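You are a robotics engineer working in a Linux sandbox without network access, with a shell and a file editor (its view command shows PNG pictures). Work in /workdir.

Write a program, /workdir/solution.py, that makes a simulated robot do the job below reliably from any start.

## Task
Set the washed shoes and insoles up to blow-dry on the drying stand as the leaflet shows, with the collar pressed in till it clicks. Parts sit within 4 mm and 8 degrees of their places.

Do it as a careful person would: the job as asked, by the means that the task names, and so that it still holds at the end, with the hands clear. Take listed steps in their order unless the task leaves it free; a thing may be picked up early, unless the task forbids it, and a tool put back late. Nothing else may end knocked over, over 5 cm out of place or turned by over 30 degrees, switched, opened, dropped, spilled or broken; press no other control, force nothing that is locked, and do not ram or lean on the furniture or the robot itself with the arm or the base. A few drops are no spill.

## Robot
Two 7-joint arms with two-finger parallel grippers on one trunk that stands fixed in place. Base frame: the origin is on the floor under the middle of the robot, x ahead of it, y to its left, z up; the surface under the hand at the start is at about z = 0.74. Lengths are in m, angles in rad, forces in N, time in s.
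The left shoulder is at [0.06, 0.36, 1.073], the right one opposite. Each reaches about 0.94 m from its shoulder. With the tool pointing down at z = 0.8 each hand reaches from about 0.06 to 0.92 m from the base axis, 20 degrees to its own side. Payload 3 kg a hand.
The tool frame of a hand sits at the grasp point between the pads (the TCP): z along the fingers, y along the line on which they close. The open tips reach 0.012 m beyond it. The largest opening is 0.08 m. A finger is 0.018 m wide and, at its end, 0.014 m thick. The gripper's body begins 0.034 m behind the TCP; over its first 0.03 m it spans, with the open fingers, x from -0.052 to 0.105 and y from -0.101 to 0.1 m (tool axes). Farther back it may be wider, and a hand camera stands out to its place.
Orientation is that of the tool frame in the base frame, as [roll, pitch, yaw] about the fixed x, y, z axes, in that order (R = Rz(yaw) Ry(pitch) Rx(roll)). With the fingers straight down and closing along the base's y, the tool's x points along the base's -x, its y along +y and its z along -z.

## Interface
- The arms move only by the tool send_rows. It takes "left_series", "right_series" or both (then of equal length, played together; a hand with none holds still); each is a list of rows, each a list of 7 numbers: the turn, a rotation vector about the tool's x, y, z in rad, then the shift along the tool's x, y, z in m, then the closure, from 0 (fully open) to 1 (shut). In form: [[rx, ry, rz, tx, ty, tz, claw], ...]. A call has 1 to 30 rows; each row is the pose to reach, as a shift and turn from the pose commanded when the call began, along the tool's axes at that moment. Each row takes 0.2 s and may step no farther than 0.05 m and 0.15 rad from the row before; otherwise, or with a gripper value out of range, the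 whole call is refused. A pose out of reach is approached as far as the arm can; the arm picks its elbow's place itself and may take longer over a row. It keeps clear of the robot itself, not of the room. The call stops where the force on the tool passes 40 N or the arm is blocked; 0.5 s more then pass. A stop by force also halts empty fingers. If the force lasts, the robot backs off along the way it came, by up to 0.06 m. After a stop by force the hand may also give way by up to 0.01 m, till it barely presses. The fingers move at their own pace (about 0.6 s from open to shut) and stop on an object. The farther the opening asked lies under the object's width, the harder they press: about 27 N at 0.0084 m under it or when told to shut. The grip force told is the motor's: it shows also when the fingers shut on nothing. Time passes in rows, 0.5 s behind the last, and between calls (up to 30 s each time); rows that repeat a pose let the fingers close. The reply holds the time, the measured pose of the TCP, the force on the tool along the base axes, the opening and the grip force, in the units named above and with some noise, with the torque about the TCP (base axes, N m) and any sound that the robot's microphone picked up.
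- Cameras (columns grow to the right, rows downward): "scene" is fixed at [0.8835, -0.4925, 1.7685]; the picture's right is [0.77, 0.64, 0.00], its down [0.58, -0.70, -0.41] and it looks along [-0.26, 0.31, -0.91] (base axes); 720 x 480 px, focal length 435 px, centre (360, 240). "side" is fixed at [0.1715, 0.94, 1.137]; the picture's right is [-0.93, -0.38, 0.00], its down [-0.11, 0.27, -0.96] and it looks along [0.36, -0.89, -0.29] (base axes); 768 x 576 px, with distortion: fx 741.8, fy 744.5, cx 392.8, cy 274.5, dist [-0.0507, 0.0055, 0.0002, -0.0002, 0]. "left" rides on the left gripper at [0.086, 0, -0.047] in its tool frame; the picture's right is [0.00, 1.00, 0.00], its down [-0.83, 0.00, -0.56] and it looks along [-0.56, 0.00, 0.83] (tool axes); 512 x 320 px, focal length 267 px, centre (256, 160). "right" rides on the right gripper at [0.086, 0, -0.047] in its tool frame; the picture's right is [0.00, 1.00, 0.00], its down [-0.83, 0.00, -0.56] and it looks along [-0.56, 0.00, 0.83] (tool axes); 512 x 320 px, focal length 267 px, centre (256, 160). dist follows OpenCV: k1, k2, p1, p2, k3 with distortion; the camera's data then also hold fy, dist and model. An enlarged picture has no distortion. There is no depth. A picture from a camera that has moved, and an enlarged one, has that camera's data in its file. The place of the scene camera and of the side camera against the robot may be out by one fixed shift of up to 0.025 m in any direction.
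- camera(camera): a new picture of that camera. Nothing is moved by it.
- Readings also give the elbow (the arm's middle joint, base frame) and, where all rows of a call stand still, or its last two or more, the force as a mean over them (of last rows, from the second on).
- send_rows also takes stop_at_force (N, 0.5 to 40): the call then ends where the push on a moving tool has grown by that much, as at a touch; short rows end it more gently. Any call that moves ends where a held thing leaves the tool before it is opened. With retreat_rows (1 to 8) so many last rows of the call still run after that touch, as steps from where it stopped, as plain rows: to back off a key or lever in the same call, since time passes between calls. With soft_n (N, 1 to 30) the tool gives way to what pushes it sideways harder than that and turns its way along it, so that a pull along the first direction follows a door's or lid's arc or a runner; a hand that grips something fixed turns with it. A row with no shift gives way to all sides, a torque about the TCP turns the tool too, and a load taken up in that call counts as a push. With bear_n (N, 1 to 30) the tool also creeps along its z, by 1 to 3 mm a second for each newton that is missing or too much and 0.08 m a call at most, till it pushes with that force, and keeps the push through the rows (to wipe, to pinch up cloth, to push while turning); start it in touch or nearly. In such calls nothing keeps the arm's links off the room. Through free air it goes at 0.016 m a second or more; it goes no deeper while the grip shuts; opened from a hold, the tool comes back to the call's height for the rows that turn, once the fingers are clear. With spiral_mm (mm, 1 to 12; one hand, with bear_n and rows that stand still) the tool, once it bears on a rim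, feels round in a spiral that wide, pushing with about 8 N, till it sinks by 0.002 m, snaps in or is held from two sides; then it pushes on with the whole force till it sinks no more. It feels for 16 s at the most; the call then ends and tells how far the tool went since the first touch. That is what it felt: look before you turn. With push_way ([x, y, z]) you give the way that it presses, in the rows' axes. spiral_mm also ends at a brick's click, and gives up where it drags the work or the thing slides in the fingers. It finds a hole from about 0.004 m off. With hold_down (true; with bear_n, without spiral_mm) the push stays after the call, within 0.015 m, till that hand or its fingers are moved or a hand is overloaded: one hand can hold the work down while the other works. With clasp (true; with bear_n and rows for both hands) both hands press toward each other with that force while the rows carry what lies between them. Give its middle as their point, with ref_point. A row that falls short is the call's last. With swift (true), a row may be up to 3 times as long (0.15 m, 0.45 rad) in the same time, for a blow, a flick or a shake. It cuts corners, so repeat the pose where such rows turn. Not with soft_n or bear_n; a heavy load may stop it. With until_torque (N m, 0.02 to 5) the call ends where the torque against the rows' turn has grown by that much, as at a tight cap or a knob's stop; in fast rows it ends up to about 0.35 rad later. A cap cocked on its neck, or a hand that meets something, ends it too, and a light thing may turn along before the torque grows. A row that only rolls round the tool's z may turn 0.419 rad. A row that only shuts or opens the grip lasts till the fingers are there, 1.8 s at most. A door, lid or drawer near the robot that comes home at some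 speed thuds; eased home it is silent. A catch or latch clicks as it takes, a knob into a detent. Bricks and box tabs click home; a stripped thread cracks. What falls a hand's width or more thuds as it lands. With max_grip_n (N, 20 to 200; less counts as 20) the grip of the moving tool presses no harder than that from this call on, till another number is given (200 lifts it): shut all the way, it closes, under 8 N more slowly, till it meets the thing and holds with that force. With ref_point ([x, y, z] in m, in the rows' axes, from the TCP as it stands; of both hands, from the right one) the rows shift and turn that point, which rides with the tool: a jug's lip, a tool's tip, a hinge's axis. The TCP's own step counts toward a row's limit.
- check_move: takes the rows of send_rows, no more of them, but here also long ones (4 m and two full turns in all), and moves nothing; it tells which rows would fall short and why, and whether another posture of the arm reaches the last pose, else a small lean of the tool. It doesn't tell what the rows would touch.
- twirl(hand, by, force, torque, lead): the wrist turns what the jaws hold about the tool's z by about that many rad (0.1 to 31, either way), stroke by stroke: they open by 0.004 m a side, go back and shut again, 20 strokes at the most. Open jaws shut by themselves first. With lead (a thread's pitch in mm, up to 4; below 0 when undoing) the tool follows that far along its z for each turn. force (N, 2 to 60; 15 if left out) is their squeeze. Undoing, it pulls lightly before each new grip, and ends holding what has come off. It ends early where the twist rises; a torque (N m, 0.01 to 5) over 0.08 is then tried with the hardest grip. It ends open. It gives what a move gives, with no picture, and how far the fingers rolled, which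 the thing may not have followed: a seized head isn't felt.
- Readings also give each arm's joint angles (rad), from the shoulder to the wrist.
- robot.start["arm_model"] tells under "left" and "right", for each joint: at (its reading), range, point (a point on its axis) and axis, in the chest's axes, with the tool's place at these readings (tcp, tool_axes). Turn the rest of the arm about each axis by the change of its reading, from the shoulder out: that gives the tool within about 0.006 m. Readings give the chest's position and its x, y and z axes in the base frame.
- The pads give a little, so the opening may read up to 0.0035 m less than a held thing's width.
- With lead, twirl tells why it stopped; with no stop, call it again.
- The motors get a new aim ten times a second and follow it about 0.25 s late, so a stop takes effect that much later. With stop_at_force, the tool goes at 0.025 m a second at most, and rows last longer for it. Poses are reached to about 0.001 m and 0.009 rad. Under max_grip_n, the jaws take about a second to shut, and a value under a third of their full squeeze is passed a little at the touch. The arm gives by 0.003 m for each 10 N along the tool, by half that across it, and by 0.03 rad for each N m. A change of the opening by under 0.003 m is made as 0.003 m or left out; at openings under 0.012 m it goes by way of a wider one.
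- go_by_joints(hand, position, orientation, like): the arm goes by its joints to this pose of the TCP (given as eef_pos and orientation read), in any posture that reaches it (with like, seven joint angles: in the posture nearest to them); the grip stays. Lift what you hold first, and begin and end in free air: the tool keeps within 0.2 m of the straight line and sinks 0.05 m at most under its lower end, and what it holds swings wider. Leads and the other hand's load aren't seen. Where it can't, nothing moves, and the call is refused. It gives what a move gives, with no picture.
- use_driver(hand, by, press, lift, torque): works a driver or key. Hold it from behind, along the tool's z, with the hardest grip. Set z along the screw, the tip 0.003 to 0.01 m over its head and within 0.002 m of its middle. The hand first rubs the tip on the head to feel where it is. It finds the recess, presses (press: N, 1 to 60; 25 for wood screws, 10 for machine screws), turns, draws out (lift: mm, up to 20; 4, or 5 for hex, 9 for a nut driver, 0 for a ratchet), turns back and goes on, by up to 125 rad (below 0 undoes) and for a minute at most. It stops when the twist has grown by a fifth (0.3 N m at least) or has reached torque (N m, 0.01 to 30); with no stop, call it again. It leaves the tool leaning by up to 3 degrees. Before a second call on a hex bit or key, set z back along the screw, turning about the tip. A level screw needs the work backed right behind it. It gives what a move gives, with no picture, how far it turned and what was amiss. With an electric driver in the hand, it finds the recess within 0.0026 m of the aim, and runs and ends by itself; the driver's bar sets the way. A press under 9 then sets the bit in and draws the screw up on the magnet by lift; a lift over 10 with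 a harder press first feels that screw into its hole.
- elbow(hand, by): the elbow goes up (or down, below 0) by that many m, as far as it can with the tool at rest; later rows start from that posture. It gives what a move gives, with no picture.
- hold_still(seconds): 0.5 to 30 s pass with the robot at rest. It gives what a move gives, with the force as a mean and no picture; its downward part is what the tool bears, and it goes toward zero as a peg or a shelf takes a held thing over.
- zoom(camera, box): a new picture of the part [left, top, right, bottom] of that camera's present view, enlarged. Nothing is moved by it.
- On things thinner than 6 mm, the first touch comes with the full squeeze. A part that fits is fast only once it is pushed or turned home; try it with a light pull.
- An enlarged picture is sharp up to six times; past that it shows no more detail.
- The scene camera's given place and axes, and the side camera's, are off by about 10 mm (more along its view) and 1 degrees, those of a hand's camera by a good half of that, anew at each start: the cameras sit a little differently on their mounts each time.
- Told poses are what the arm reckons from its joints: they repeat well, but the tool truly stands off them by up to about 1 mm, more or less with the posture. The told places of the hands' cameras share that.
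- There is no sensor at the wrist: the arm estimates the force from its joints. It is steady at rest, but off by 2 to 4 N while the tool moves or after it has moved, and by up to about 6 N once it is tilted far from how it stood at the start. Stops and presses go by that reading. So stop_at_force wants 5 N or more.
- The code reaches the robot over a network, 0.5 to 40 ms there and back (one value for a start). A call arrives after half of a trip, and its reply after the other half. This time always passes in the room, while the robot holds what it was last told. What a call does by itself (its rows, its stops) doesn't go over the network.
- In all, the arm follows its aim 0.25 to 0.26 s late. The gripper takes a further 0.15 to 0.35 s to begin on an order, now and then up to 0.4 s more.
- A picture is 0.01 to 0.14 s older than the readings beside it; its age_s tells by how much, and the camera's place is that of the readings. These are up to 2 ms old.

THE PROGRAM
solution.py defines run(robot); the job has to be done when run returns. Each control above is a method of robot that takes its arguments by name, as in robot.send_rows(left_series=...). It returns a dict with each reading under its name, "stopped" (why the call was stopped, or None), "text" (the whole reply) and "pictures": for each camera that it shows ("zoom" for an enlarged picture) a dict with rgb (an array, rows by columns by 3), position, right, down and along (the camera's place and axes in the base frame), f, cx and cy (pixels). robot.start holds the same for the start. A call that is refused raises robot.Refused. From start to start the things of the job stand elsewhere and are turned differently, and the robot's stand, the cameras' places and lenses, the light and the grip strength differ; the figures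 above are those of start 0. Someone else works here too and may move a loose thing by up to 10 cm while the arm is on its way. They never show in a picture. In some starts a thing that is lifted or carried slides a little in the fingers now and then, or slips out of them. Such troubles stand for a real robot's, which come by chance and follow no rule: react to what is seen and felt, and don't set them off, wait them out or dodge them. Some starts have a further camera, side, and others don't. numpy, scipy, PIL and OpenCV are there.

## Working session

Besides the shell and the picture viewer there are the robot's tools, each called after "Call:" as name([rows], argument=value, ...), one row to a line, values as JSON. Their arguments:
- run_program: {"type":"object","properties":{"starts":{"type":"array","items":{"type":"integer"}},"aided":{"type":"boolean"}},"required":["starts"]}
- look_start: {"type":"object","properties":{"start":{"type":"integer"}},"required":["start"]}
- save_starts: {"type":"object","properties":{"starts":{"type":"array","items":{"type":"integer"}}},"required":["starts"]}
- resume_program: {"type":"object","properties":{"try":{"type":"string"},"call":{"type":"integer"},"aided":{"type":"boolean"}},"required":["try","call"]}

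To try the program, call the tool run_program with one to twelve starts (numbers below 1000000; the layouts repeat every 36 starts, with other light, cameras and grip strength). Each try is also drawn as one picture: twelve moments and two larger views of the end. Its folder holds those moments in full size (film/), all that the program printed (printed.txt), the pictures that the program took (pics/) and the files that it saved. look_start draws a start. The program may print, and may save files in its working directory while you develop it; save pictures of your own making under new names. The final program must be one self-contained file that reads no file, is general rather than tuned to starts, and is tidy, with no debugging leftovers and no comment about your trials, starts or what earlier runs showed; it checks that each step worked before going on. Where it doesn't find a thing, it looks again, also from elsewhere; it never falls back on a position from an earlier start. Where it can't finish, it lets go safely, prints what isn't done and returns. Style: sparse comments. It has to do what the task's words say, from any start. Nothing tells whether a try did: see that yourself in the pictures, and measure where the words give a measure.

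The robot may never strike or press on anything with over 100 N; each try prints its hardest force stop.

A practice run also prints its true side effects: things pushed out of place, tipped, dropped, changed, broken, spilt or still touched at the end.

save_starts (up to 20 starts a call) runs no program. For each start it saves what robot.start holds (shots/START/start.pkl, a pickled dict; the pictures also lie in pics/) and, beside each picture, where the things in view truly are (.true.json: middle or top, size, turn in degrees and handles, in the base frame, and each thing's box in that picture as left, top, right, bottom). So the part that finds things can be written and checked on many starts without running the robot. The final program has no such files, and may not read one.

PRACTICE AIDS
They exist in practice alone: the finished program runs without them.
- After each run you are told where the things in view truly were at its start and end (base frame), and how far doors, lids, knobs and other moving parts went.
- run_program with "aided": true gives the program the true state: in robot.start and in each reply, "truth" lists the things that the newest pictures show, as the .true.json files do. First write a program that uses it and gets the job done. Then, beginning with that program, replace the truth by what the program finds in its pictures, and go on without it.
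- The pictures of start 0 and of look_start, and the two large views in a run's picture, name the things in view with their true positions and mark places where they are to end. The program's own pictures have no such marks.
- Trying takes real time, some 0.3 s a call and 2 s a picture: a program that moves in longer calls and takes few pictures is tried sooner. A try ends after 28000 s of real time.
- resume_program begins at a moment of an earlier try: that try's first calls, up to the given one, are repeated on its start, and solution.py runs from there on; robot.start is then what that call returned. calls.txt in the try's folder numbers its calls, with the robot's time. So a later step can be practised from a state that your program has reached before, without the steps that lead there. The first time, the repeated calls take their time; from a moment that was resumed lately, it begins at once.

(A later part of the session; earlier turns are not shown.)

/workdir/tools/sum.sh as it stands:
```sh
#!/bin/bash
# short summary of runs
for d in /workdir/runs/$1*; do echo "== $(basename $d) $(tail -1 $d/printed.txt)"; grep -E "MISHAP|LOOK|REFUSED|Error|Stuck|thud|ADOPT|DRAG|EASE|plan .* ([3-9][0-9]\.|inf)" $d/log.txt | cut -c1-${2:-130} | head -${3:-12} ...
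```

Call:
run_program(starts=[37,59,58,48,42,43,74,76,83,87,91,93], aided=true)

```text
start 37: the program ran to its end; ended at 774 s after 566 calls; force stops 0; side effects: none; picture: runs/047_start37/film.png
truly, at the start (base frame, m): drying stand middle [0.676, -0.043, 0.761], turned -94.0 degrees; washed green shoe middle [0.442, 0.276, 0.774], turned 86.0 degrees; washed insole middle [0.764, 0.294, 0.782], turned -93.0 degrees; pipe joiner middle [0.627, -0.291, 0.771], turned 7.0 degrees; air spout middle [0.588, -0.534, 0.768], turned -28.0 degrees; washed green shoe middle [0.639, 0.277, 0.774], turned -63.0 degrees; washed insole middle [0.804, 0.292, 0.782], turned -93.0 degrees; pipe joiner middle [0.45, -0.309, 0.771], turned 118.0 degrees; air spout middle [0.467, -0.064, 0.768], turned 178.0 degrees; scent cartridge middle [0.538, -0.296, 0.751], turned 53.0 degrees; travel hair dryer middle [0.765, -0.454, 0.761], turned 96.0 degrees; dryer collar middle [0.591, -0.429, 0.76], turned -85.0 degrees; wooden dryer holder middle [0.738, -0.29, 0.758], turned -90.0 degrees; wooden insole holder middle [0.785, 0.293, 0.76], turned -93.0 degrees
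truly, at the end (base frame, m): drying stand middle [0.676, -0.043, 0.761], turned -94.0 degrees; washed green shoe middle [0.636, 0.019, 0.786], turned -94.0 degrees; washed insole middle [0.576, 0.021, 0.784], turned -94.0 degrees; pipe joiner middle [0.717, -0.113, 0.789], turned 30.0 degrees; air spout middle [0.632, -0.068, 0.822], turned -94.0 degrees; washed green shoe middle [0.724, 0.012, 0.786], turned -94.0 degrees; washed insole middle [0.78, 0.011, 0.784], turned -94.0 degrees; pipe joiner middle [0.629, -0.108, 0.789], turned 143.0 degrees; air spout middle [0.718, -0.074, 0.822], turned -92.0 degrees; scent cartridge middle [0.667, -0.176, 0.769], turned 87.0 degrees; travel hair dryer middle [0.665, -0.22, 0.855], turned -93.0 degrees; dryer collar middle [0.668, -0.175, 0.794], turned -54.0 degrees
All parts are in place.
sho 0.7/0/0 sho 1.4/0/0 ins 4.1/0/5 ins 2.6/0/5 joi 1.7/0/3 joi 2.1/0/3 spo 4.0/0/4 spo 3.5/2/4 car 1.4/1/0 col 1.2/0/0 dry 3.2/1/2
real 604 robot 774 calls 565 q3 0.83

start 59: the program ran to its end; ended at 1060 s after 878 calls; force stops 0; side effects: none; picture: runs/047_start59/film.png
truly, at the start (base frame, m): drying stand middle [0.62, 0.124, 0.761], turned -89.0 degrees; washed green shoe middle [0.326, 0.188, 0.774], turned -111.0 degrees; washed insole middle [0.709, 0.431, 0.782], turned -100.0 degrees; pipe joiner middle [0.787, 0.071, 0.771], turned 145.0 degrees; air spout middle [0.539, -0.356, 0.768], turned 179.0 degrees; washed green shoe middle [0.553, 0.442, 0.774], turned -77.0 degrees; washed insole middle [0.748, 0.424, 0.782], turned -100.0 degrees; pipe joiner middle [0.437, 0.106, 0.771], turned -168.0 degrees; air spout middle [0.485, -0.262, 0.768], turned -128.0 degrees; scent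 cartridge middle [0.523, -0.125, 0.751], turned -5.0 degrees; travel hair dryer middle [0.803, -0.261, 0.761], turned -100.0 degrees; dryer collar middle [0.651, -0.271, 0.76], turned -70.0 degrees; wooden dryer holder middle [0.734, -0.13, 0.758], turned -85.0 degrees; wooden insole holder middle [0.73, 0.427, 0.76], turned -100.0 degrees
truly, at the end (base frame, m): drying stand middle [0.62, 0.124, 0.761], turned -89.0 degrees; washed green shoe middle [0.575, 0.183, 0.786], turned -89.0 degrees; washed insole middle [0.515, 0.181, 0.784], turned -89.0 degrees; pipe joiner middle [0.578, 0.055, 0.789], turned 95.0 degrees; air spout middle [0.577, 0.095, 0.822], turned -88.0 degrees; washed green shoe middle [0.663, 0.184, 0.786], turned -89.0 degrees; washed insole middle [0.723, 0.187, 0.784], turned -89.0 degrees; pipe joiner middle [0.666, 0.057, 0.789], turned -168.0 degrees; air spout middle [0.664, 0.097, 0.822], turned -87.0 degrees; scent cartridge middle [0.623, -0.009, 0.769], turned 91.0 degrees; travel hair dryer middle [0.624, -0.053, 0.855], turned -88.0 degrees; dryer collar middle [0.623, -0.008, 0.794], turned -34.0 degrees
All parts are in place.
sho 0.5/0/0 sho 0.6/0/0 ins 2.4/0/5 ins 2.0/0/5 joi 0.8/0/2 joi 0.8/0/3 spo 3.4/1/4 spo 3.7/2/4 car 1.3/0/0 col 0.7/0/0 dry 2.8/1/2
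real 621 robot 1060 calls 877 q3 0.57

start 58: the program ran to its end; ended at 1006 s after 753 calls; force stops 0; side effects: none; picture: runs/047_start58/film.png
truly, at the start (base frame, m): drying stand middle [0.627, 0.02, 0.761], turned -90.0 degrees; washed green shoe middle [0.417, 0.279, 0.774], turned -109.0 degrees; washed insole middle [0.739, 0.335, 0.782], turned -95.0 degrees; pipe joiner middle [0.477, -0.269, 0.772], turned -118.0 degrees; air spout middle [0.779, -0.092, 0.768], turned -82.0 degrees; washed green shoe middle [0.639, 0.34, 0.774], turned -105.0 degrees; washed insole middle [0.779, 0.332, 0.782], turned -95.0 degrees; pipe joiner middle [0.582, -0.386, 0.771], turned 61.0 degrees; air spout middle [0.411, -0.096, 0.768], turned -78.0 degrees; scent cartridge middle [0.428, -0.193, 0.751], turned 80.0 degrees; travel hair dryer middle [0.462, -0.33, 0.761], turned -23.0 degrees; dryer collar middle [0.835, -0.272, 0.76], turned 100.0 degrees; wooden dryer holder middle [0.738, -0.24, 0.758], turned -90.0 degrees; wooden insole holder middle [0.761, 0.334, 0.76], turned -95.0 degrees
truly, at the end (base frame, m): drying stand middle [0.627, 0.02, 0.761], turned -90.0 degrees; washed green shoe middle [0.584, 0.081, 0.786], turned -90.0 degrees; washed insole middle [0.524, 0.078, 0.784], turned -90.0 degrees; pipe joiner middle [0.584, -0.047, 0.789], turned -34.0 degrees; air spout middle [0.582, -0.008, 0.822], turned -89.0 degrees; washed green shoe middle [0.673, 0.081, 0.786], turned -91.0 degrees; washed insole middle [0.731, 0.081, 0.784], turned -90.0 degrees; pipe joiner middle [0.672, -0.047, 0.789], turned 84.0 degrees; air spout middle [0.673, -0.008, 0.822], turned -91.0 degrees; scent cartridge middle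 [0.628, -0.111, 0.769], turned 90.0 degrees; travel hair dryer middle [0.627, -0.156, 0.855], turned -91.0 degrees; dryer collar middle [0.627, -0.112, 0.794], turned 140.0 degrees
All parts are in place.
sho 1.8/0/0 sho 2.5/-1/0 ins 2.6/0/3 ins 1.9/0/5 joi 1.4/0/3 joi 1.4/0/2 spo 3.7/1/4 spo 4.1/-1/4 car 1.4/0/0 col 0.0/0/0 dry 1.6/-1/2
real 663 robot 1006 calls 752 q3 1.04

start 48: the program ran to its end; ended at 838 s after 625 calls; force stops 0; side effects: none; picture: runs/047_start48/film.png
truly, at the start (base frame, m): drying stand middle [0.765, 0.013, 0.761], turned -85.0 degrees; washed green shoe middle [0.46, 0.228, 0.774], turned -28.0 degrees; washed insole middle [0.814, 0.309, 0.782], turned -90.0 degrees; pipe joiner middle [0.574, 0.115, 0.771], turned -91.0 degrees; air spout middle [0.592, -0.325, 0.768], turned -48.0 degrees; washed green shoe middle [0.644, 0.312, 0.774], turned -89.0 degrees; washed insole middle [0.854, 0.309, 0.782], turned -90.0 degrees; pipe joiner middle [0.63, -0.233, 0.771], turned 101.0 degrees; air spout middle [0.487, -0.419, 0.768], turned -57.0 degrees; scent cartridge middle [0.749, -0.208, 0.751], turned -77.0 degrees; travel hair dryer middle [0.531, -0.104, 0.761], turned -150.0 degrees; dryer collar middle [0.728, -0.367, 0.76], turned 41.0 degrees; wooden dryer holder middle [0.838, -0.24, 0.758], turned -90.0 degrees; wooden insole holder middle [0.835, 0.309, 0.76], turned -90.0 degrees
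truly, at the end (base frame, m): drying stand middle [0.766, 0.013, 0.761], turned -85.0 degrees; washed green shoe middle [0.717, 0.069, 0.786], turned -85.0 degrees; washed insole middle [0.86, 0.081, 0.784], turned -85.0 degrees; pipe joiner middle [0.815, -0.05, 0.789], turned -119.0 degrees; air spout middle [0.812, -0.011, 0.822], turned -86.0 degrees; washed green shoe middle [0.805, 0.076, 0.786], turned -85.0 degrees; washed insole middle [0.657, 0.063, 0.784], turned -85.0 degrees; pipe joiner middle [0.728, -0.057, 0.789], turned 106.0 degrees; air spout middle [0.726, -0.018, 0.822], turned -86.0 degrees; scent cartridge middle [0.777, -0.119, 0.769], turned -85.0 degrees; travel hair dryer middle [0.781, -0.163, 0.855], turned -85.0 degrees; dryer collar middle [0.777, -0.118, 0.794], turned 76.0 degrees
All parts are in place.
sho 0.7/0/0 sho 0.6/0/0 ins 2.3/0/5 ins 3.1/0/5 joi 1.6/0/3 joi 1.2/0/3 spo 4.2/-1/4 spo 3.6/-1/4 car 0.8/0/0 col 0.7/0/0 dry 2.3/0/2
real 619 robot 838 calls 624 q3 0.74

start 42: the program ran to its end; ended at 3867 s after 2984 calls; force stops 0; side effects: none; picture: runs/047_start42/film.png
truly, at the start (base frame, m): drying stand middle [0.788, 0.129, 0.761], turned -90.0 degrees; washed green shoe middle [0.615, 0.445, 0.774], turned 117.0 degrees; washed insole middle [0.844, 0.432, 0.782], turned -93.0 degrees; pipe joiner middle [0.701, -0.4, 0.771], turned -39.0 degrees; air spout middle [0.629, -0.154, 0.768], turned 37.0 degrees; washed green shoe middle [0.755, 0.418, 0.774], turned -97.0 degrees; washed insole middle [0.884, 0.43, 0.782], turned -93.0 degrees; pipe joiner middle [0.498, -0.044, 0.771], turned -168.0 degrees; air spout middle [0.789, -0.318, 0.768], turned -76.0 degrees; scent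 cartridge middle [0.588, -0.27, 0.751], turned 68.0 degrees; travel hair dryer middle [0.774, -0.105, 0.762], turned 14.0 degrees; dryer collar middle [0.705, -0.27, 0.76], turned -88.0 degrees
truly, at the end (base frame, m): drying stand middle [0.787, 0.129, 0.761], turned -90.0 degrees; washed green shoe middle [0.744, 0.189, 0.786], turned -90.0 degrees; washed insole middle [0.887, 0.188, 0.784], turned -90.0 degrees; pipe joiner middle [0.743, 0.062, 0.789], turned 11.0 degrees; air spout middle [0.832, 0.099, 0.811], turned -90.0 degrees; washed green shoe middle [0.831, 0.19, 0.786], turned -90.0 degrees; washed insole middle [0.683, 0.189, 0.784], turned -90.0 degrees; pipe joiner middle [0.854, 0.096, 0.783], turned 3.0 degrees; air spout middle [0.743, 0.101, 0.822], turned -90.0 degrees; scent cartridge middle [0.787, -0.004, 0.769], turned 90.0 degrees; travel hair dryer middle [0.787, -0.048, 0.855], turned -90.0 degrees; dryer collar middle [0.787, -0.003, 0.794], turned -62.0 degrees
Not in place: spout
sho 1.2/0/0 sho 1.5/0/0 ins 1.8/0/5 ins 2.9/0/5 joi 1.0/0/3 joi 42.3/0/148 spo 3.5/0/4 spo 13.6/0/20 car 1.0/0/0 col 0.0/0/0 dry 2.6/0/3
real 2169 robot 3867 calls 2983 q3 1.64

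start 43: the program ran to its end; ended at 849 s after 632 calls; force stops 0; side effects: none; picture: runs/047_start43/film.png
truly, at the start (base frame, m): drying stand middle [0.753, 0.018, 0.761], turned -91.0 degrees; washed green shoe middle [0.477, 0.273, 0.774], turned 11.0 degrees; washed insole middle [0.869, 0.342, 0.782], turned -85.0 degrees; pipe joiner middle [0.691, -0.467, 0.771], turned 16.0 degrees; air spout middle [0.7, -0.256, 0.768], turned -118.0 degrees; washed green shoe middle [0.674, 0.375, 0.774], turned 54.0 degrees; washed insole middle [0.908, 0.345, 0.782], turned -85.0 degrees; pipe joiner middle [0.56, -0.288, 0.771], turned 100.0 degrees; air spout middle [0.702, -0.346, 0.768], turned -177.0 degrees; scent cartridge middle [0.853, -0.436, 0.751], turned 152.0 degrees; travel hair dryer middle [0.842, -0.311, 0.761], turned 37.0 degrees; dryer collar middle [0.461, -0.159, 0.76], turned -56.0 degrees; wooden dryer holder middle [0.839, -0.239, 0.758], turned -90.0 degrees
truly, at the end (base frame, m): drying stand middle [0.753, 0.018, 0.761], turned -91.0 degrees; washed green shoe middle [0.798, 0.077, 0.786], turned -90.0 degrees; washed insole middle [0.854, 0.075, 0.784], turned -91.0 degrees; pipe joiner middle [0.795, -0.05, 0.789], turned 55.0 degrees; air spout middle [0.796, -0.01, 0.822], turned -92.0 degrees; washed green shoe middle [0.71, 0.08, 0.786], turned -92.0 degrees; washed insole middle [0.65, 0.081, 0.784], turned -91.0 degrees; pipe joiner middle [0.707, -0.048, 0.789], turned 122.0 degrees; air spout middle [0.709, -0.008, 0.822], turned -91.0 degrees; travel hair dryer middle [0.749, -0.158, 0.855], turned -91.0 degrees; dryer collar middle [0.749, -0.114, 0.794], turned -53.0 degrees
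All parts are in place.
sho 1.8/-1/0 sho 0.5/1/0 ins 2.0/0/5 ins 3.0/0/5 joi 1.5/0/3 joi 1.1/0/3 spo 4.5/0/4 spo 4.1/-1/4 car 0.7/-1/0 col 1.7/0/0 dry 1.9/0/2
real 611 robot 849 calls 631 q3 0.82

start 74: the program ran to its end; ended at 696 s after 523 calls; force stops 0; side effects: none; picture: runs/047_start74/film.png
truly, at the start (base frame, m): drying stand middle [0.727, -0.035, 0.761], turned -91.0 degrees; washed green shoe middle [0.507, 0.276, 0.774], turned -135.0 degrees; washed insole middle [0.816, 0.253, 0.782], turned -89.0 degrees; pipe joiner middle [0.454, -0.32, 0.771], turned -40.0 degrees; air spout middle [0.638, -0.35, 0.768], turned 144.0 degrees; washed green shoe middle [0.697, 0.286, 0.774], turned -69.0 degrees; washed insole middle [0.856, 0.254, 0.782], turned -89.0 degrees; pipe joiner middle [0.542, 0.038, 0.771], turned 123.0 degrees; air spout middle [0.887, -0.465, 0.768], turned 172.0 degrees; scent cartridge middle [0.638, -0.456, 0.751], turned -72.0 degrees; travel hair dryer middle [0.847, -0.333, 0.817], turned -82.0 degrees; dryer collar middle [0.516, -0.164, 0.76], turned -56.0 degrees; wooden insole holder middle [0.838, 0.254, 0.76], turned -89.0 degrees; leaflet middle [1.005, 0.092, 0.873], turned -87.0 degrees; wooden dryer holder middle [0.841, -0.288, 0.758], turned -82.0 degrees
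truly, at the end (base frame, m): drying stand middle [0.727, -0.035, 0.761], turned -91.0 degrees; washed green shoe middle [0.684, 0.026, 0.786], turned -90.0 degrees; washed insole middle [0.828, 0.024, 0.784], turned -91.0 degrees; pipe joiner middle [0.683, -0.102, 0.789], turned -23.0 degrees; air spout middle [0.77, -0.063, 0.822], turned -88.0 degrees; washed green shoe middle [0.773, 0.024, 0.786], turned -90.0 degrees; washed insole middle [0.625, 0.025, 0.784], turned -91.0 degrees; pipe joiner middle [0.771, -0.102, 0.789], turned 100.0 degrees; air spout middle [0.683, -0.062, 0.822], turned -91.0 degrees; scent cartridge middle [0.726, -0.168, 0.769], turned -91.0 degrees; travel hair dryer middle [0.725, -0.211, 0.855], turned -90.0 degrees; dryer collar middle [0.726, -0.167, 0.794], turned -55.0 degrees
All parts are in place.
sho 0.8/1/0 sho 1.1/1/0 ins 2.4/0/3 ins 2.6/0/5 joi 1.2/0/2 joi 2.1/0/2 spo 3.7/0/4 spo 4.1/3/4 car 1.7/0/0 col 1.3/0/0 dry 2.0/1/2
real 543 robot 696 calls 522 q3 0.51

start 76: the program ran to its end; ended at 988 s after 720 calls; force stops 0; side effects: none; picture: runs/047_start76/film.png
truly, at the start (base frame, m): drying stand middle [0.749, -0.039, 0.761], turned -81.0 degrees; washed green shoe middle [0.601, 0.28, 0.774], turned 116.0 degrees; washed insole middle [0.822, 0.296, 0.782], turned -91.0 degrees; pipe joiner middle [0.551, -0.071, 0.771], turned -138.0 degrees; air spout middle [0.654, -0.336, 0.768], turned -71.0 degrees; washed green shoe middle [0.75, 0.288, 0.774], turned -84.0 degrees; washed insole middle [0.862, 0.295, 0.782], turned -91.0 degrees; pipe joiner middle [0.55, -0.387, 0.771], turned 38.0 degrees; air spout middle [0.736, -0.327, 0.768], turned -112.0 degrees; scent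 cartridge middle [0.436, -0.193, 0.751], turned 66.0 degrees; travel hair dryer middle [0.903, -0.373, 0.761], turned 73.0 degrees; dryer collar middle [0.755, -0.499, 0.76], turned -135.0 degrees; wooden insole holder middle [0.843, 0.296, 0.76], turned -91.0 degrees; wooden dryer holder middle [0.838, -0.29, 0.758], turned -90.0 degrees
truly, at the end (base frame, m): drying stand middle [0.749, -0.039, 0.761], turned -81.0 degrees; washed green shoe middle [0.697, 0.012, 0.786], turned -81.0 degrees; washed insole middle [0.839, 0.035, 0.784], turned -81.0 degrees; pipe joiner middle [0.716, -0.112, 0.789], turned -143.0 degrees; air spout middle [0.797, -0.059, 0.822], turned -81.0 degrees; washed green shoe middle [0.784, 0.025, 0.786], turned -80.0 degrees; washed insole middle [0.637, 0.003, 0.784], turned -81.0 degrees; pipe joiner middle [0.804, -0.098, 0.789], turned 65.0 degrees; air spout middle [0.709, -0.074, 0.822], turned -79.0 degrees; scent cartridge middle [0.771, -0.169, 0.769], turned 98.0 degrees; travel hair dryer middle [0.776, -0.214, 0.855], turned -83.0 degrees; dryer collar middle [0.77, -0.169, 0.794], turned -87.0 degrees
All parts are in place.
sho 1.3/0/0 sho 2.0/1/0 ins 2.3/0/5 ins 2.5/0/5 joi 1.1/0/2 joi 1.6/0/3 spo 3.5/2/4 spo 4.1/0/4 car 1.4/-1/0 col 0.5/0/0 dry 2.7/-2/2
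real 698 robot 988 calls 719 q3 0.80

start 83: the program ran to its end; ended at 730 s after 606 calls; force stops 0; side effects: none; picture: runs/047_start83/film.png
truly, at the start (base frame, m): drying stand middle [0.551, 0.076, 0.761], turned -7.0 degrees; washed green shoe middle [0.536, 0.378, 0.774], turned -126.0 degrees; washed insole middle [0.817, 0.401, 0.782], turned -90.0 degrees; pipe joiner middle [0.751, -0.331, 0.771], turned -120.0 degrees; air spout middle [0.806, 0.023, 0.768], turned -134.0 degrees; washed green shoe middle [0.733, 0.333, 0.774], turned -79.0 degrees; washed insole middle [0.857, 0.4, 0.782], turned -90.0 degrees; pipe joiner middle [0.537, -0.233, 0.771], turned -144.0 degrees; air spout middle [0.525, -0.127, 0.768], turned -176.0 degrees; scent cartridge middle [0.639, -0.166, 0.751], turned -171.0 degrees; travel hair dryer middle [0.85, -0.172, 0.817], turned -87.0 degrees; dryer collar middle [0.736, -0.189, 0.76], turned -158.0 degrees; wooden dryer holder middle [0.847, -0.127, 0.758], turned -87.0 degrees
truly, at the end (base frame, m): drying stand middle [0.551, 0.076, 0.761], turned -7.0 degrees; washed green shoe middle [0.496, 0.127, 0.786], turned -6.0 degrees; washed insole middle [0.503, 0.186, 0.784], turned -7.0 degrees; pipe joiner middle [0.613, 0.024, 0.789], turned -108.0 degrees; air spout middle [0.573, 0.029, 0.822], turned -7.0 degrees; washed green shoe middle [0.488, 0.038, 0.786], turned -9.0 degrees; washed insole middle [0.479, -0.021, 0.784], turned -7.0 degrees; pipe joiner middle [0.623, 0.112, 0.789], turned -97.0 degrees; air spout middle [0.584, 0.116, 0.822], turned -7.0 degrees; scent cartridge middle [0.681, 0.061, 0.769], turned 174.0 degrees; travel hair dryer middle [0.726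, 0.056, 0.855], turned -6.0 degrees; dryer collar middle [0.682, 0.061, 0.794], turned -113.0 degrees
All parts are in place.
sho 2.2/-2/0 sho 1.3/1/0 ins 2.9/0/5 ins 1.3/0/5 joi 0.1/0/3 joi 1.1/0/2 spo 3.8/0/4 spo 3.6/0/4 car 1.5/1/0 col 1.1/0/0 dry 2.3/1/2
real 462 robot 730 calls 605 q3 0.55

start 87: the program ran to its end; ended at 700 s after 502 calls; force stops 0; side effects: none; picture: runs/047_start87/film.png
truly, at the start (base frame, m): drying stand middle [0.453, 0.021, 0.761], turned 177.0 degrees; washed green shoe middle [0.401, 0.35, 0.774], turned 95.0 degrees; washed insole middle [0.733, 0.288, 0.782], turned -94.0 degrees; pipe joiner middle [0.509, -0.231, 0.771], turned 119.0 degrees; air spout middle [0.414, -0.3, 0.768], turned -97.0 degrees; washed green shoe middle [0.61, 0.306, 0.774], turned -82.0 degrees; washed insole middle [0.773, 0.285, 0.782], turned -94.0 degrees; pipe joiner middle [0.742, -0.066, 0.771], turned -152.0 degrees; air spout middle [0.61, -0.165, 0.768], turned -152.0 degrees; scent cartridge middle [0.659, -0.415, 0.751], turned 145.0 degrees; travel hair dryer middle [0.83, -0.287, 0.761], turned 125.0 degrees; dryer collar middle [0.569, -0.327, 0.76], turned 154.0 degrees; wooden dryer holder middle [0.738, -0.24, 0.758], turned -90.0 degrees; wooden insole holder middle [0.755, 0.287, 0.76], turned -94.0 degrees; leaflet middle [0.92, 0.016, 0.873], turned -88.0 degrees
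truly, at the end (base frame, m): drying stand middle [0.453, 0.02, 0.761], turned 177.0 degrees; washed green shoe middle [0.512, -0.026, 0.786], turned 178.0 degrees; washed insole middle [0.509, -0.086, 0.784], turned 177.0 degrees; pipe joiner middle [0.388, 0.067, 0.789], turned 180.0 degrees; air spout middle [0.423, -0.022, 0.822], turned 177.0 degrees; washed green shoe middle [0.516, 0.061, 0.786], turned 177.0 degrees; washed insole middle [0.518, 0.122, 0.784], turned 177.0 degrees; pipe joiner middle [0.384, -0.02, 0.789], turned -97.0 degrees; air spout middle [0.427, 0.066, 0.822], turned 178.0 degrees; scent cartridge middle [0.322, 0.027, 0.769], turned -3.0 degrees; travel hair dryer middle [0.277, 0.029, 0.855], turned 177.0 degrees; dryer collar middle [0.322, 0.026, 0.794], turned -162.0 degrees
All parts are in place.
sho 1.3/0/0 sho 2.2/1/0 ins 3.1/0/5 ins 1.4/0/5 joi 0.8/0/2 joi 1.3/0/2 spo 3.3/1/4 spo 3.7/0/4 car 0.9/0/0 col 1.2/0/0 dry 1.8/0/2
real 558 robot 700 calls 501 q3 0.82

start 91: the program ran to its end; ended at 838 s after 629 calls; force stops 0; side effects: none; picture: runs/047_start91/film.png
truly, at the start (base frame, m): drying stand middle [0.647, -0.052, 0.761], turned -17.0 degrees; washed green shoe middle [0.517, 0.231, 0.774], turned 86.0 degrees; washed insole middle [0.898, 0.276, 0.782], turned -104.0 degrees; pipe joiner middle [0.836, -0.41, 0.771], turned -75.0 degrees; air spout middle [0.485, -0.288, 0.768], turned 146.0 degrees; washed green shoe middle [0.667, 0.304, 0.774], turned -51.0 degrees; washed insole middle [0.937, 0.266, 0.782], turned -104.0 degrees; pipe joiner middle [0.641, -0.545, 0.771], turned 81.0 degrees; air spout middle [0.529, -0.422, 0.768], turned 40.0 degrees; scent cartridge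 middle [0.621, -0.434, 0.751], turned -83.0 degrees; travel hair dryer middle [0.685, -0.313, 0.762], turned 122.0 degrees; dryer collar middle [0.703, -0.445, 0.76], turned -104.0 degrees
truly, at the end (base frame, m): drying stand middle [0.647, -0.052, 0.761], turned -17.0 degrees; washed green shoe middle [0.578, -0.077, 0.786], turned -17.0 degrees; washed insole middle [0.62, 0.065, 0.784], turned -17.0 degrees; pipe joiner middle [0.725, -0.031, 0.789], turned -96.0 degrees; air spout middle [0.661, -0.101, 0.822], turned -20.0 degrees; washed green shoe middle [0.604, 0.007, 0.786], turned -17.0 degrees; washed insole middle [0.559, -0.134, 0.784], turned -17.0 degrees; pipe joiner middle [0.698, -0.114, 0.789], turned 107.0 degrees; air spout middle [0.688, -0.017, 0.822], turned -20.0 degrees; scent cartridge middle [0.773, -0.092, 0.769], turned 162.0 degrees; travel hair dryer middle [0.816, -0.106, 0.855], turned -18.0 degrees; dryer collar middle [0.773, -0.092, 0.794], turned -53.0 degrees
All parts are in place.
sho 1.0/0/0 sho 1.3/0/0 ins 1.9/0/5 ins 1.8/0/5 joi 1.2/0/3 joi 1.2/0/3 spo 3.9/-3/4 spo 3.3/-3/4 car 1.4/-1/0 col 1.4/0/0 dry 3.7/-1/2
real 511 robot 838 calls 628 q3 0.58

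start 93: the program ran to its end; ended at 1042 s after 817 calls; force stops 0; side effects: none; picture: runs/047_start93/film.png
truly, at the start (base frame, m): drying stand middle [0.618, 0.058, 0.761], turned -93.0 degrees; washed green shoe middle [0.371, 0.267, 0.774], turned -152.0 degrees; washed insole middle [0.724, 0.357, 0.782], turned -87.0 degrees; pipe joiner middle [0.413, -0.21, 0.771], turned 35.0 degrees; air spout middle [0.556, -0.29, 0.768], turned 4.0 degrees; washed green shoe middle [0.601, 0.368, 0.774], turned -58.0 degrees; washed insole middle [0.764, 0.359, 0.782], turned -87.0 degrees; pipe joiner middle [0.313, -0.193, 0.771], turned 46.0 degrees; air spout middle [0.517, -0.199, 0.768], turned -98.0 degrees; scent cartridge middle [0.39, 0.025, 0.751], turned 5.0 degrees; travel hair dryer middle [0.719, -0.39, 0.761], turned -67.0 degrees; dryer collar middle [0.48, -0.414, 0.76], turned -128.0 degrees; wooden insole holder middle [0.745, 0.358, 0.76], turned -87.0 degrees; wooden dryer holder middle [0.738, -0.19, 0.758], turned -90.0 degrees
truly, at the end (base frame, m): drying stand middle [0.617, 0.059, 0.761], turned -93.0 degrees; washed green shoe middle [0.576, 0.12, 0.786], turned -92.0 degrees; washed insole middle [0.516, 0.125, 0.784], turned -92.0 degrees; pipe joiner middle [0.658, -0.01, 0.789], turned 31.0 degrees; air spout middle [0.572, 0.033, 0.822], turned -93.0 degrees; washed green shoe middle [0.664, 0.115, 0.786], turned -93.0 degrees; washed insole middle [0.723, 0.115, 0.784], turned -93.0 degrees; pipe joiner middle [0.57, -0.007, 0.789], turned 99.0 degrees; air spout middle [0.661, 0.029, 0.822], turned -94.0 degrees; scent cartridge middle [0.611, -0.074, 0.769], turned 87.0 degrees; travel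 hair dryer middle [0.611, -0.118, 0.855], turned -90.0 degrees; dryer collar middle [0.611, -0.073, 0.794], turned -93.0 degrees
All parts are in place.
sho 0.9/1/0 sho 1.3/0/0 ins 2.1/1/3 ins 1.4/0/5 joi 0.6/0/3 joi 1.4/0/3 spo 3.3/0/4 spo 4.1/-1/4 car 1.5/0/0 col 0.9/0/0 dry 4.2/3/2
real 674 robot 1042 calls 816 q3 0.65
```

```bash
cd /workdir; tools/sum.sh 047 150 14 2>&1 | head -150
```

```text
== 047_start37 real 604 robot 774 calls 565 q3 0.83
[128 182s] plan insole 30.7 1 Stop
[295 409s] ADOPT
[409 536s] plan dryer 31.5 2 Stop
== 047_start42 real 2169 robot 3867 calls 2983 q3 1.64
[110 146s] MISHAP the shoe is not where it was
[234 297s] plan insole 39.9 1 Stop
[481 609s] MISHAP the spout does not go down into its place
[502 628s] ADOPT
[513 647s] MISHAP the spout does not go down into its place
[543 679s] ADOPT
[553 695s] MISHAP the spout does not go down into its place
[644 807s] ADOPT
[706 874s] MISHAP the spout does not go down into its place
[738 904s] ADOPT
[741 910s] MISHAP the spout does not go down into its place
[769 940s] LOOK the right arm did not get there: out of reach
[784 956s] MISHAP the spout does not go down into its place
[784 956s] plan spout 32.9 1 InHand
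== 047_start43 real 611 robot 849 calls 631 q3 0.82
[129 180s] plan insole 38.2 1 Stop
[169 230s] plan insole 47.4 1 Stop
[349 443s] plan cartridge 33.3 1 Stop
[415 519s] plan dryer 30.3 2 Stop
[532 697s] MISHAP the spout has turned too far in the fingers
[532 697s] plan spout 35.3 2 InHand
[548 724s] ADOPT
[592 792s] ADOPT
== 047_start48 real 619 robot 838 calls 624 q3 0.74
[152 198s] plan insole 35.1 1 Stop
[354 454s] ADOPT
[509 677s] ADOPT
== 047_start58 real 663 robot 1006 calls 752 q3 1.04
[72 113s] MISHAP the shoe is not where it was
[621 817s] MISHAP the dryer does not go down into its place
[624 818s] ADOPT
[636 838s] ADOPT
== 047_start59 real 621 robot 1060 calls 877 q3 0.57
[394 467s] MISHAP the joiner slipped out of the fingers
[570 680s] ADOPT
[626 743s] MISHAP the collar is not where it was
== 047_start74 real 543 robot 696 calls 522 q3 0.51
[123 168s] plan insole 33.4 1 Stop
[185 271s] LOOK the right arm did not get there: out of reach
[303 411s] plan spout 39.0 2 Stop
== 047_start76 real 698 robot 988 calls 719 q3 0.80
[75 118s] ADOPT
[86 134s] ADOPT
[162 221s] plan insole 30.0 1 Stop
[262 360s] MISHAP the joiner slipped out of the fingers
[327 449s] plan joiner 40.6 1 Handover
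[440 593s] ADOPT
[517 681s] plan dryer 46.5 3 Stop
[534 712s]   rows {} F [-2.   1.1 -1.3] gap 0.0032 STOP stopped in row 9 (right hand): the held thing left the tool; the commanded pose is now the mea
[534 712s] MISHAP the dryer slipped out of the fingers
== 047_start83 real 462 robot 730 calls 605 q3 0.55
[156 193s] ADOPT
[544 646s] ADOPT
== 047_start87 real 558 robot 700 calls 501 q3 0.82
[427 547s] plan dryer 41.8 1 Handover
== 047_start91 real 511 robot 838 calls 628 q3 0.58
[124 177s] plan insole 35.7 1 Stop
[139 203s] EASE 11.898020459712585 [-26.8    6.76  -0.  ]
[166 235s] plan insole 46.9 1 Stop
[225 321s] MISHAP the joiner slipped out of the fingers
[292 411s] plan joiner 46.7 2 Stop
[445 598s] ADOPT
[465 619s] MISHAP the collar is not where it was
[530 704s] plan dryer 32.1 2 Stop
== 047_start93 real 674 robot 1042 calls 816 q3 0.65
```

```bash
cd /workdir; for k in insole "air spout\|spout" dryer; do grep -h "TRUE \($k\) \[" runs/047_*/log.txt | sed 's/.*TRUE //' | paste - - - ; done; grep -E "placed|END|SINK" runs/047_start37/log.txt | cut -c1-150; grep -E "placed|END" runs/047_start93/log.txt | tail -14 | cut -c1-150
```

```text
insole [ 3.6 -1.8  0.8] 0.0 5	insole [-0.7 -2.4  0.8] 0.0 5	insole [ 0.4 -1.6  0.8] 0.0 5
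insole [ 1.5 -2.4  0.8] 0.0 5	insole [-0.7 -1.7  0.8] 0.0 5	insole [ 1.7 -2.4  0.8] 0.0 5
insole [ 1.1 -1.8  0.8] 0.0 5	insole [ 0.9 -2.8  0.8] 0.0 5	insole [ 2.4 -0.6  0.8] 0.0 3
insole [-0.5  1.6  0.8] 0.0 5	insole [ 1.6 -1.6  0.8] 0.0 5	insole [-0.7  1.7  0.8] 0.0 5
insole [ 2.2 -0.6  0.8] 0.0 3	insole [-0.3 -2.4  0.8] 0.0 5	insole [ 1.4 -1.7  0.8] 0.0 5
insole [ 1.4 -1.9  0.8] 0.0 5	insole [ 0.8 -2.7  0.8] 0.0 5	insole [-0.6  0.9  0.8] 0.0 5
insole [ 0.9 -2.9  0.8] 0.0 5	insole [-1.   0.5  0.8] 0.0 5	insole [ 0.3 -1.7  0.8] 0.0 5
insole [0.4 1.6 0.8] 0.0 5	insole [-0.2 -1.9  0.8] 1.0 3	insole [-1.   0.5  0.8] 0.0 5
spout [-2.4  1.9 -2.5] 0.0 4	spout [-2.5  0.1 -2.5] 2.0 4	spout [-2.4  0.  -2.5] 0.0 4
spout [ -0.4   1.  -13.5] 0.0 20	spout [-3.7  0.5 -2.5] 0.0 4	spout [-3.2 -0.5 -2.5] -1.0 4
spout [-3.1  1.5 -2.5] -1.0 4	spout [-2.5 -0.3 -2.5] -1.0 4	spout [-2.4 -1.  -2.5] 1.0 4
spout [-2.4  2.  -2.5] -1.0 4	spout [-2.2  0.5 -2.5] 1.0 4	spout [-2.7 -0.5 -2.5] 2.0 4
spout [-2.7  0.5 -2.5] 0.0 4	spout [-3.2 -0.5 -2.5] 3.0 4	spout [-2.1 -1.  -2.5] 2.0 4
spout [-3.2  0.3 -2.5] 0.0 4	spout [-2.9  0.  -2.5] 0.0 4	spout [-2.6 -0.3 -2.5] 0.0 4
spout [-2.1 -0.6 -2.5] 1.0 4	spout [-2.7 -0.5 -2.5] 0.0 4	spout [-2.7  1.2 -2.5] -3.0 4
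spout [-1.5  1.5 -2.5] -3.0 4	spout [-2.1  0.4 -2.5] 0.0 4	spout [-2.8  1.5 -2.5] -1.0 4
dryer [ 2.8  1.4 -0.6] 1.0 2	dryer [ 2.5 -0.  -0.7] 0.0 3	dryer [ 1.5 -0.9 -0.7] 0.0 2
dryer [ 2.1 -0.4 -0.6] 0.0 2	dryer [ 1.5 -0.  -0.7] -1.0 2	dryer [ 2.5  0.9 -0.7] 1.0 2
dryer [ 1.5  1.1 -0.7] 1.0 2	dryer [ 2.6 -0.7 -0.7] -2.0 2	dryer [ 1.6  1.5 -0.6] 1.0 2
dryer [ 1.7  0.2 -0.6] 0.0 2	dryer [ 2.9 -2.2 -0.7] -1.0 2	dryer [ 2.6  3.3 -0.7] 3.0 2
[93 139s] placed [ 1.2 -0.2 -0.   0.   0.   0.1] [1.3 0.1] truth-est [0.4 0.4 0.5] tilt 0/0
[128 182s] placed [ 1.  -0.2 -0.  -0.   0.   0. ] [1. 0.] truth-est [0.8 0.1 0.5] tilt 0/0
[162 254s] SINK 0 5.5
[168 258s] placed [-0.2 -0.4 -0.1  3.1 -0.  -0.4] [0.9 3.2] truth-est [0.  0.4 0.9] tilt 5/3
[211 310s] placed [ 0.7 -2.8  0.1  0.8 -0.  -1. ] [1.5 1.3] truth-est [1.1 1.3 0.7] tilt 5/1
[245 352s] placed [  0.2   0.2  -0.   -0.    0.  165. ] [0.3 0. ] truth-est [ 0.7  0.4 -0. ] tilt 0/0
[278 389s] placed [  0.3   0.5   0.    0.   -0.  165. ] [0.6 0. ] truth-est [ 0.6 -0.5 -0. ] tilt 0/0
[311 427s] placed [-1.3  0.2  0.1  0.  -0.   0.6] [1.3 0.6] truth-est [0.2 0.5 0.2] tilt 4/4
[347 468s] placed [-1.2  0.8  0.1 -0.  -0.  -0.7] [1.5 0.7] truth-est [-0.6  0.5  0.2] tilt 4/4
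[377 500s] placed [ 0.5 -1.2  0.  -0.   0.   0.2] [1.3 0.2] truth-est [ 0.   0.2 -0.2] tilt 0/0
[409 536s] placed [ -0.1  -0.   -0.    0.    0.  165. ] [0.1 0. ] truth-est [ 1.  -0.2  0. ] tilt 0/0
[449 602s] placed [  0.1   0.1  -0.4   2.    0.4 -74.7] [53.7 74.7] truth-est [0.2 0.2 0.8] tilt 1/1
[488 655s] placed [ 0.2  0.3  0.  -0.   0.   0.5] [0.7 0.5] truth-est [-1.2 -0.   0.1] tilt 2/2
[542 732s] placed [ 0.1  0.4 -0.  -0.  -0.  -0.5] [0.4 0.5] truth-est [1.  0.7 0.1] tilt 4/4
[565 774s] END shoe [0.9 0.2]
[565 774s] END shoe [2.5 0.5]
[565 774s] END insole [2.4 5.3]
[565 774s] END insole [1.3 5.1]
[565 774s] END joiner [0.6 0. ]
[565 774s] END joiner [0.3 0. ]
[565 774s] END spout [1.1 0.7]
[565 774s] END spout [1.2 2.3]
[565 774s] END cartridge [1.3 0.2]
[565 774s] END collar [0.9 0. ]
[565 774s] END dryer [1.  0.7]
[713 903s] placed [-0.6  2.1 -0.   5.5  0.   0.6] [0.7 5.5] truth-est [-1.2 -1.6  1.1] tilt 3/5
[750 947s] placed [ 0.3 -2.4  0.  -0.1 -0.  -2. ] [3.8 2. ] truth-est [-0.4  0.3  0.1] tilt 3/2
[783 990s] placed [ 1.1 -0.7  0.  -0.1  0.   2.6] [1.7 2.6] truth-est [-0.2 -0.8  0.1] tilt 2/2
[816 1042s] END shoe [0.6 0.2]
[816 1042s] END shoe [1.  0.7]
[816 1042s] END insole [1.5 3.5]
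[816 1042s] END insole [1.6 3.4]
[816 1042s] END joiner [0.6 0. ]
[816 1042s] END joiner [0.6 0. ]
[816 1042s] END spout [0.9 1.7]
[816 1042s] END spout [1.8 1.6]
[816 1042s] END cartridge [2.3 0. ]
[816 1042s] END collar [0.3 0. ]
[816 1042s] END dryer [1.9 2.7]
```

```bash
cd /workdir; awk -F'[][ ]' '$2>=270 && $2<=560' runs/047_start42/log.txt | grep -vE "base shown|fit stand|unwind" | cut -c1-170 | head -150
```

```text
[272 353s] touch: left -0.2
[272 353s] SINK 0 12.008749668231477
[273 354s]   rows {'stop_at_force': 9} F [ 3.4 -1.1 -0.6] gap 0.0032 STOP stopped in row 3 (left hand): FORCE []
[273 354s] put: left -2.5
[274 356s]   open left 11 -> gap 11.2 F [ 0.   0.1 -0.3] q [ 0.08  1.27  0.2   0.79 -0.28  0.9  -1.29]
[278 358s]  fit insole 2 q 0.77 [890.2 188.6  12.    2.2   0.  -91. ] moved 0.9 2.4
[278 358s] placed [ 0.3  0.9  0.   2.2  0.  -1. ] [0.3 2.4] truth-est [ 0.8 -1.9  0.8] tilt 5/2
[278 358s] plan insole 23.7 1 Stop
[289 371s] TAKE left insole grasp [30.  0. 48.  0. 15.  0.] opening 32 tool [875.9 400.1  57.3   6.2  14.9 -92.5]
[291 374s]  fit insole 1 q 0.99 [885.8 429.5   9.6   3.3   0.  -92.5] moved 3.8 6.2
[293 375s]  fit insole 1 q 0.98 [886.3 429.5   9.6   3.2   0.  -92.5] moved 0.5 0.1
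[299 383s]   open left 0 -> gap 3.4 F [ 0.7 -1.2  1. ] q [-0.03  1.32  0.07  0.67 -0.38  1.06 -1.44]
[300 383s]  grip insole q 1.00 delta [ 0.  -0.1  0.   0.   0.  -0. ]
[300 383s] PUT [685.  189.1  12.    3.   -0.  -90.1] tool [682.5 159.1  59.8   3.1  15.  -89.3] F [ 0.7 -1.2  1. ]
[317 404s] across insole 0.84 [ 0.3  0.  -2.3 -0.  -0.7 -0. ] truth-est [-0.7 -0.2  1.3] tilt 3/3
[324 411s] across insole 0.85 [-0.2  0.   1.  -0.   0.3  0. ] truth-est [-0.4  0.5 -0.4] tilt 3/3
[327 418s]   rows {'stop_at_force': 7} F [ 0.3 -0.8 -1.1] gap 0.0034 STOP stopped in row 9 (left hand): FORCE []
[327 418s] touch: left 1.4
[327 418s] put: left 1.4
[328 420s]   open left 15.4 -> gap 15.4 F [ 0.8 -0.5 -1.2] q [ 0.09  0.77  0.31  1.7  -0.67  0.87 -0.76]
[332 422s]  fit insole 2 q 0.71 [687.6 188.8  12.    3.3  -0.  -89.9] moved 2.6 3.3
[332 422s]  fit insole 2 q 0.77 [685.9 188.9  12.    3.4  -0.  -90.7] moved 0.8 1.7
[332 422s] placed [-0.7  0.8  0.   3.4 -0.  -0.4] [0.8 3.4] truth-est [ 0.1 -1.   0.9] tilt 5/3
[332 422s] plan joiner 14.8 1 Stop
[344 440s] TAKE left joiner grasp [  0.   0.  53.  -0. -15. 180.] opening 38 tool [497.9 -43.5  53.   -0.  -15.  -63.1]
[348 444s]  fit joiner 1 q 0.81 [497.5 -43.2  -0.   -0.    0.  -93.1] moved 0.5 0.0
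[350 446s]  fit joiner 1 q 0.78 [498.1 -43.9   0.   -0.    0.  -93.1] moved 1.0 0.0
[356 454s]   open left 0 -> gap 19.0 F [-0.1 -1.2  1. ] q [ 0.55  0.57  0.18  2.19  0.02  0.15 -0.43]
[357 454s]  grip joiner q 0.83 delta [0.1 0.  0.2 0.  0.8 0. ]
[357 454s] PUT [830.9  59.2  18.    0.    0.  179.7] tool [830.7  59.2  71.8  -0.  -15.   -0.3] F [-0.1 -1.2  1. ]
[362 459s] regrip 0.97 0.97 [ 0.1 -0.1 -0.  -0.2 -0.8 -0.1]
[368 464s] regrip 0.96 0.96 [ 0.1 -0.1 -0.  -0.2 -0.4 -0.1]
[373 468s]   rows {'stop_at_force': 7} F [-0.6  0.5  0.8] gap 0.019 STOP stopped in row 3 (left hand): FORCE []
[373 468s] touch: left 24.2
[374 468s] regrip 0.95 0.95 [ 0.2 -0.1 -0.1 -0.1 -0.4  0. ]
[375 470s]   rows {'bear_n': 9, 'soft_n': 5} F [-1.9  0.8  9.2] gap 0.019 STOP  []
[375 470s] bear: left 24.1 off [-0.5 -0.6  0.1  0.  -0.4  0. ]
[376 476s]   SPIRAL ['the left tool went since the first touch: [-0.0008, 0.0026, -0.0238]', 'stopped in row 8 (left hand): it sank and bears again, or is held from two s
[376 476s]   rows {'bear_n': 9, 'spiral_mm': 3} F [-0.7  0.3  0.4] gap 0.019 STOP stopped in row 8 (left hand): it sank and bears again, or is held from two sides; the co
[376 476s] spiral: left 0.3 off [ 0.1  1.9 -0.  -0.2 -0.8 -0. ]
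[377 478s]   rows {'bear_n': 10} F [-4.7  2.3 10.8] gap 0.019 STOP  []
[377 478s] put: left 0.1
[378 480s]   open left 31.0 -> gap 31.0 F [ 0.   0.6 -0.2] q [ 0.51  1.16 -0.21  0.99  0.11  0.75  0.37]
[381 482s]  fit joiner 1 q 0.83 [830.7  60.9  18.    0.    0.  179.9] moved 0.2 0.0
[381 482s] placed [  0.1  -0.1  -0.    0.   -0.  -90. ] [0.2 0. ] truth-est [-1.3 -0.1 -0. ] tilt 0/0
[381 482s] plan joiner 14.3 1 Stop
[385 490s] TAKE right joiner grasp [  0.   0.  53.   0. -15.   0.] opening 38 tool [ 701.  -399.7   53.     0.   -15.     1.9]
[400 506s]  fit joiner 1 q 0.91 [ 700.9 -400.5   -0.     0.     0.     1.9] moved 0.8 0.0
[402 507s]  fit joiner 1 q 0.92 [ 702.1 -399.6    0.     0.     0.     1.9] moved 1.5 0.0
[408 516s]   open right 0 -> gap 19.1 F [-0.7  0.3  0.2] q [-0.04  0.65 -0.01  2.02  0.13  0.22 -0.2 ]
[409 516s]  grip joiner q 0.86 delta [-0.2 -0.1 -0.4 -0.   0.5 -0. ]
[409 516s] PUT [742.9  61.3  18.   -0.    0.   59.9] tool [742.8  61.1  71.7  -0.  -15.   59.9] F [-0.7  0.3  0.2]
[417 524s] regrip 0.9 0.9 [ 1.9  0.1 -1.7 -0.3 -1.  -0.2]
[423 528s] regrip 0.94 0.94 [ 1.6  0.  -1.4 -0.4 -0.5 -0.3]
[428 534s] touch: left -0.8
[429 537s]   rows {'bear_n': 10} F [-3.2  0.7 10. ] gap 0.0191 STOP  []
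[429 537s] put: left -0.9
[430 539s]   open right 31.1 -> gap 31.1 F [-1.1 -0.7  0.6] q [ 0.37  1.07  0.25  1.17 -0.11  0.7  -0.5 ]
[433 541s]  fit joiner 1 q 0.92 [743.5  60.8  18.   -0.    0.   59.9] moved 0.7 0.0
[433 541s] placed [ -0.7   0.2   0.   -0.    0.  150. ] [0.7 0. ] truth-est [-0.1  0.5 -0. ] tilt 0/0
[433 541s] plan spout 24.0 1 Stop
[445 556s] TAKE left spout grasp [ 17.   0.  47.   0.  30. 180.] opening 40 tool [ 643.  -143.1   47.    -0.    30.  -142.7]
[450 565s]  fit spout 1 q 0.93 [ 629.6 -153.3   -0.     0.     0.    36.5] moved 0.2 0.8
[452 566s]  fit spout 1 q 0.89 [ 629.8 -153.2   -0.     0.     0.    36.6] moved 0.2 0.1
[458 574s]   open left 0 -> gap 20.8 F [-0.3 -0.8  0.7] q [ 0.81  1.08 -0.    1.15 -0.65  0.95 -1.3 ]
[459 574s]  grip spout q 0.86 delta [ 2.  -0.  -0.7  0.2 -4.5  0.1]
[459 574s] PUT [831.4  97.5  56.    0.   -0.  -90.1] tool [831.3  81.7 101.4   0.3  34.5  90.1] F [-0.3 -0.8  0.7]
[466 586s] regrip 0.98 0.97 [-0.2  0.1  0.6  0.2 -0.8  0.1]
[472 590s] regrip 0.91 0.92 [-0.2 -0.   0.5  0.1 -0.8  0.2]
[477 595s]   rows {'stop_at_force': 7} F [ 0.3  0.3 -0.6] gap 0.0208 STOP stopped in row 4 (left hand): FORCE []
[477 595s] touch: left 24.6
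[478 595s] regrip 0.9 0.9 [-2.1  0.   0.2  0.1  5.3 -0.2]
[479 598s]   rows {'bear_n': 9, 'soft_n': 5} F [-0.4  1.4  8.4] gap 0.0208 STOP  []
[479 598s] bear: left 24.2 off [-0.2 -1.1 -0.1  0.1  0.5  0.4]
[480 608s]   SPIRAL ['the left tool went since the first touch: [0.0004, 0.0046, -0.0128]', 'stopped in row 8 (left hand): it sank and bears again, or is held from two si
[480 608s]   rows {'bear_n': 9, 'spiral_mm': 3} F [-1.1  1.2 -0.3] gap 0.0207 STOP stopped in row 8 (left hand): it sank and bears again, or is held from two sides; the c
[480 608s] spiral: left 11.5 off [-3.9 -1.4 -2.7  0.3  0.2  0.8]
[481 609s] MISHAP the spout does not go down into its place
[481 609s] plan spout 21.2 1 InHand
[481 609s] PUT [831.4  98.4  56.    0.   -0.  -90.1] tool [831.4  82.7 101.4   0.3  34.5  90.1] F [ 1.  -0.4 -1.7]
[483 610s] TRUTH off pipe joiner 19.0 [831.  77.  59.] -103.0 53
[484 610s] regrip 0.95 0.96 [ 0.6 -0.1  0.4 -0.8 -0.6  0.1]
[496 623s] across spout 0.9 [-3.8  0.   0.7 -0.   6.9 -0. ] truth-est [ 0.6 -0.7 -3.4] tilt 7/0
[502 628s] regrip 0.64 0.93 [ 4.1  0.1  0.3 -0.4 -7.1  0.2]
[502 628s] ADOPT
[503 628s] across spout 0.87 [-2.2  0.  -0.4 -0.   7.  -0. ] truth-est [ 0.2  0.2 -3. ] tilt 1/7
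[508 637s]   rows {'stop_at_force': 7} F [ 1.   0.  -1.7] gap 0.0207 STOP stopped in row 6 (left hand): FORCE []
[508 637s] touch: left 18.2
[509 637s] regrip 0.93 0.88 [-0.9 -0.1  0.4 -0.4  2.  -0.3]
[510 637s] across spout 0.89 [ 0.3 -0.   0.1  0.   0.1 -0. ] truth-est [-0.1 -0.4 -0.8] tilt 1/0
[511 644s]   rows {'bear_n': 9, 'soft_n': 5} F [-0.6 -3.6  8.3] gap 0.0207 STOP  []
[511 644s] bear: left 14.6 off [ 2.  -1.4  1.   0.3  0.5  0.3]
[512 646s]   rows {'bear_n': 9, 'soft_n': 5} F [-0.2 -3.5  9. ] gap 0.0207 STOP  []
[512 646s] bear: left 14.2 off [ 2.1 -0.9  1.1  0.4  0.5  0.4]
[513 647s] MISHAP the spout does not go down into its place
[513 647s] plan spout 27.8 1 InHand
[523 658s] PUT [831.5  98.2  56.    0.   -0.  -90. ] tool [831.6  80.9 102.4  -0.   27.8  90.3] F [ 1.4  0.5 -1.4]
[526 659s] regrip 0.96 0.95 [-0.6 -0.2  0.5 -0.5  1.1 -0.2]
[537 671s] across spout 0.88 [ 0.2  0.   1.2  0.   0.4 -0. ] truth-est [ 0.2 -0.6 -0.7] tilt 1/0
[543 679s] regrip 0.84 0.91 [-0.7 -0.1 -0.7 -0.3  0.8 -0.2]
[543 679s] ADOPT
[544 679s] across spout 0.87 [ 0.2  0.  -0.5  0.  -0.8 -0. ] truth-est [ 0.2 -0.2  0.3] tilt 1/1
[549 688s]   rows {'stop_at_force': 7} F [ 0.8 -1.7  0. ] gap 0.0207 STOP stopped in row 7 (left hand): FORCE []
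[549 688s] touch: left 14.7
[550 688s] regrip 0.88 0.88 [-0.1 -0.1  0.  -0.3  0.3 -0.2]
[551 688s] across spout 0.9 [ 0.7 -0.  -0.3  0.  -0.8 -0. ] truth-est [ 0.1  0.3 -0.1] tilt 0/1
[552 694s]   rows {'bear_n': 9, 'soft_n': 5} F [ 0.  -3.5  8.4] gap 0.0207 STOP  []
[552 694s] bear: left 13.7 off [ 1.  -0.6  0.5  0.5  0.8  0.2]
[553 695s] MISHAP the spout does not go down into its place
[553 695s] plan spout 26.0 2 InHand
```

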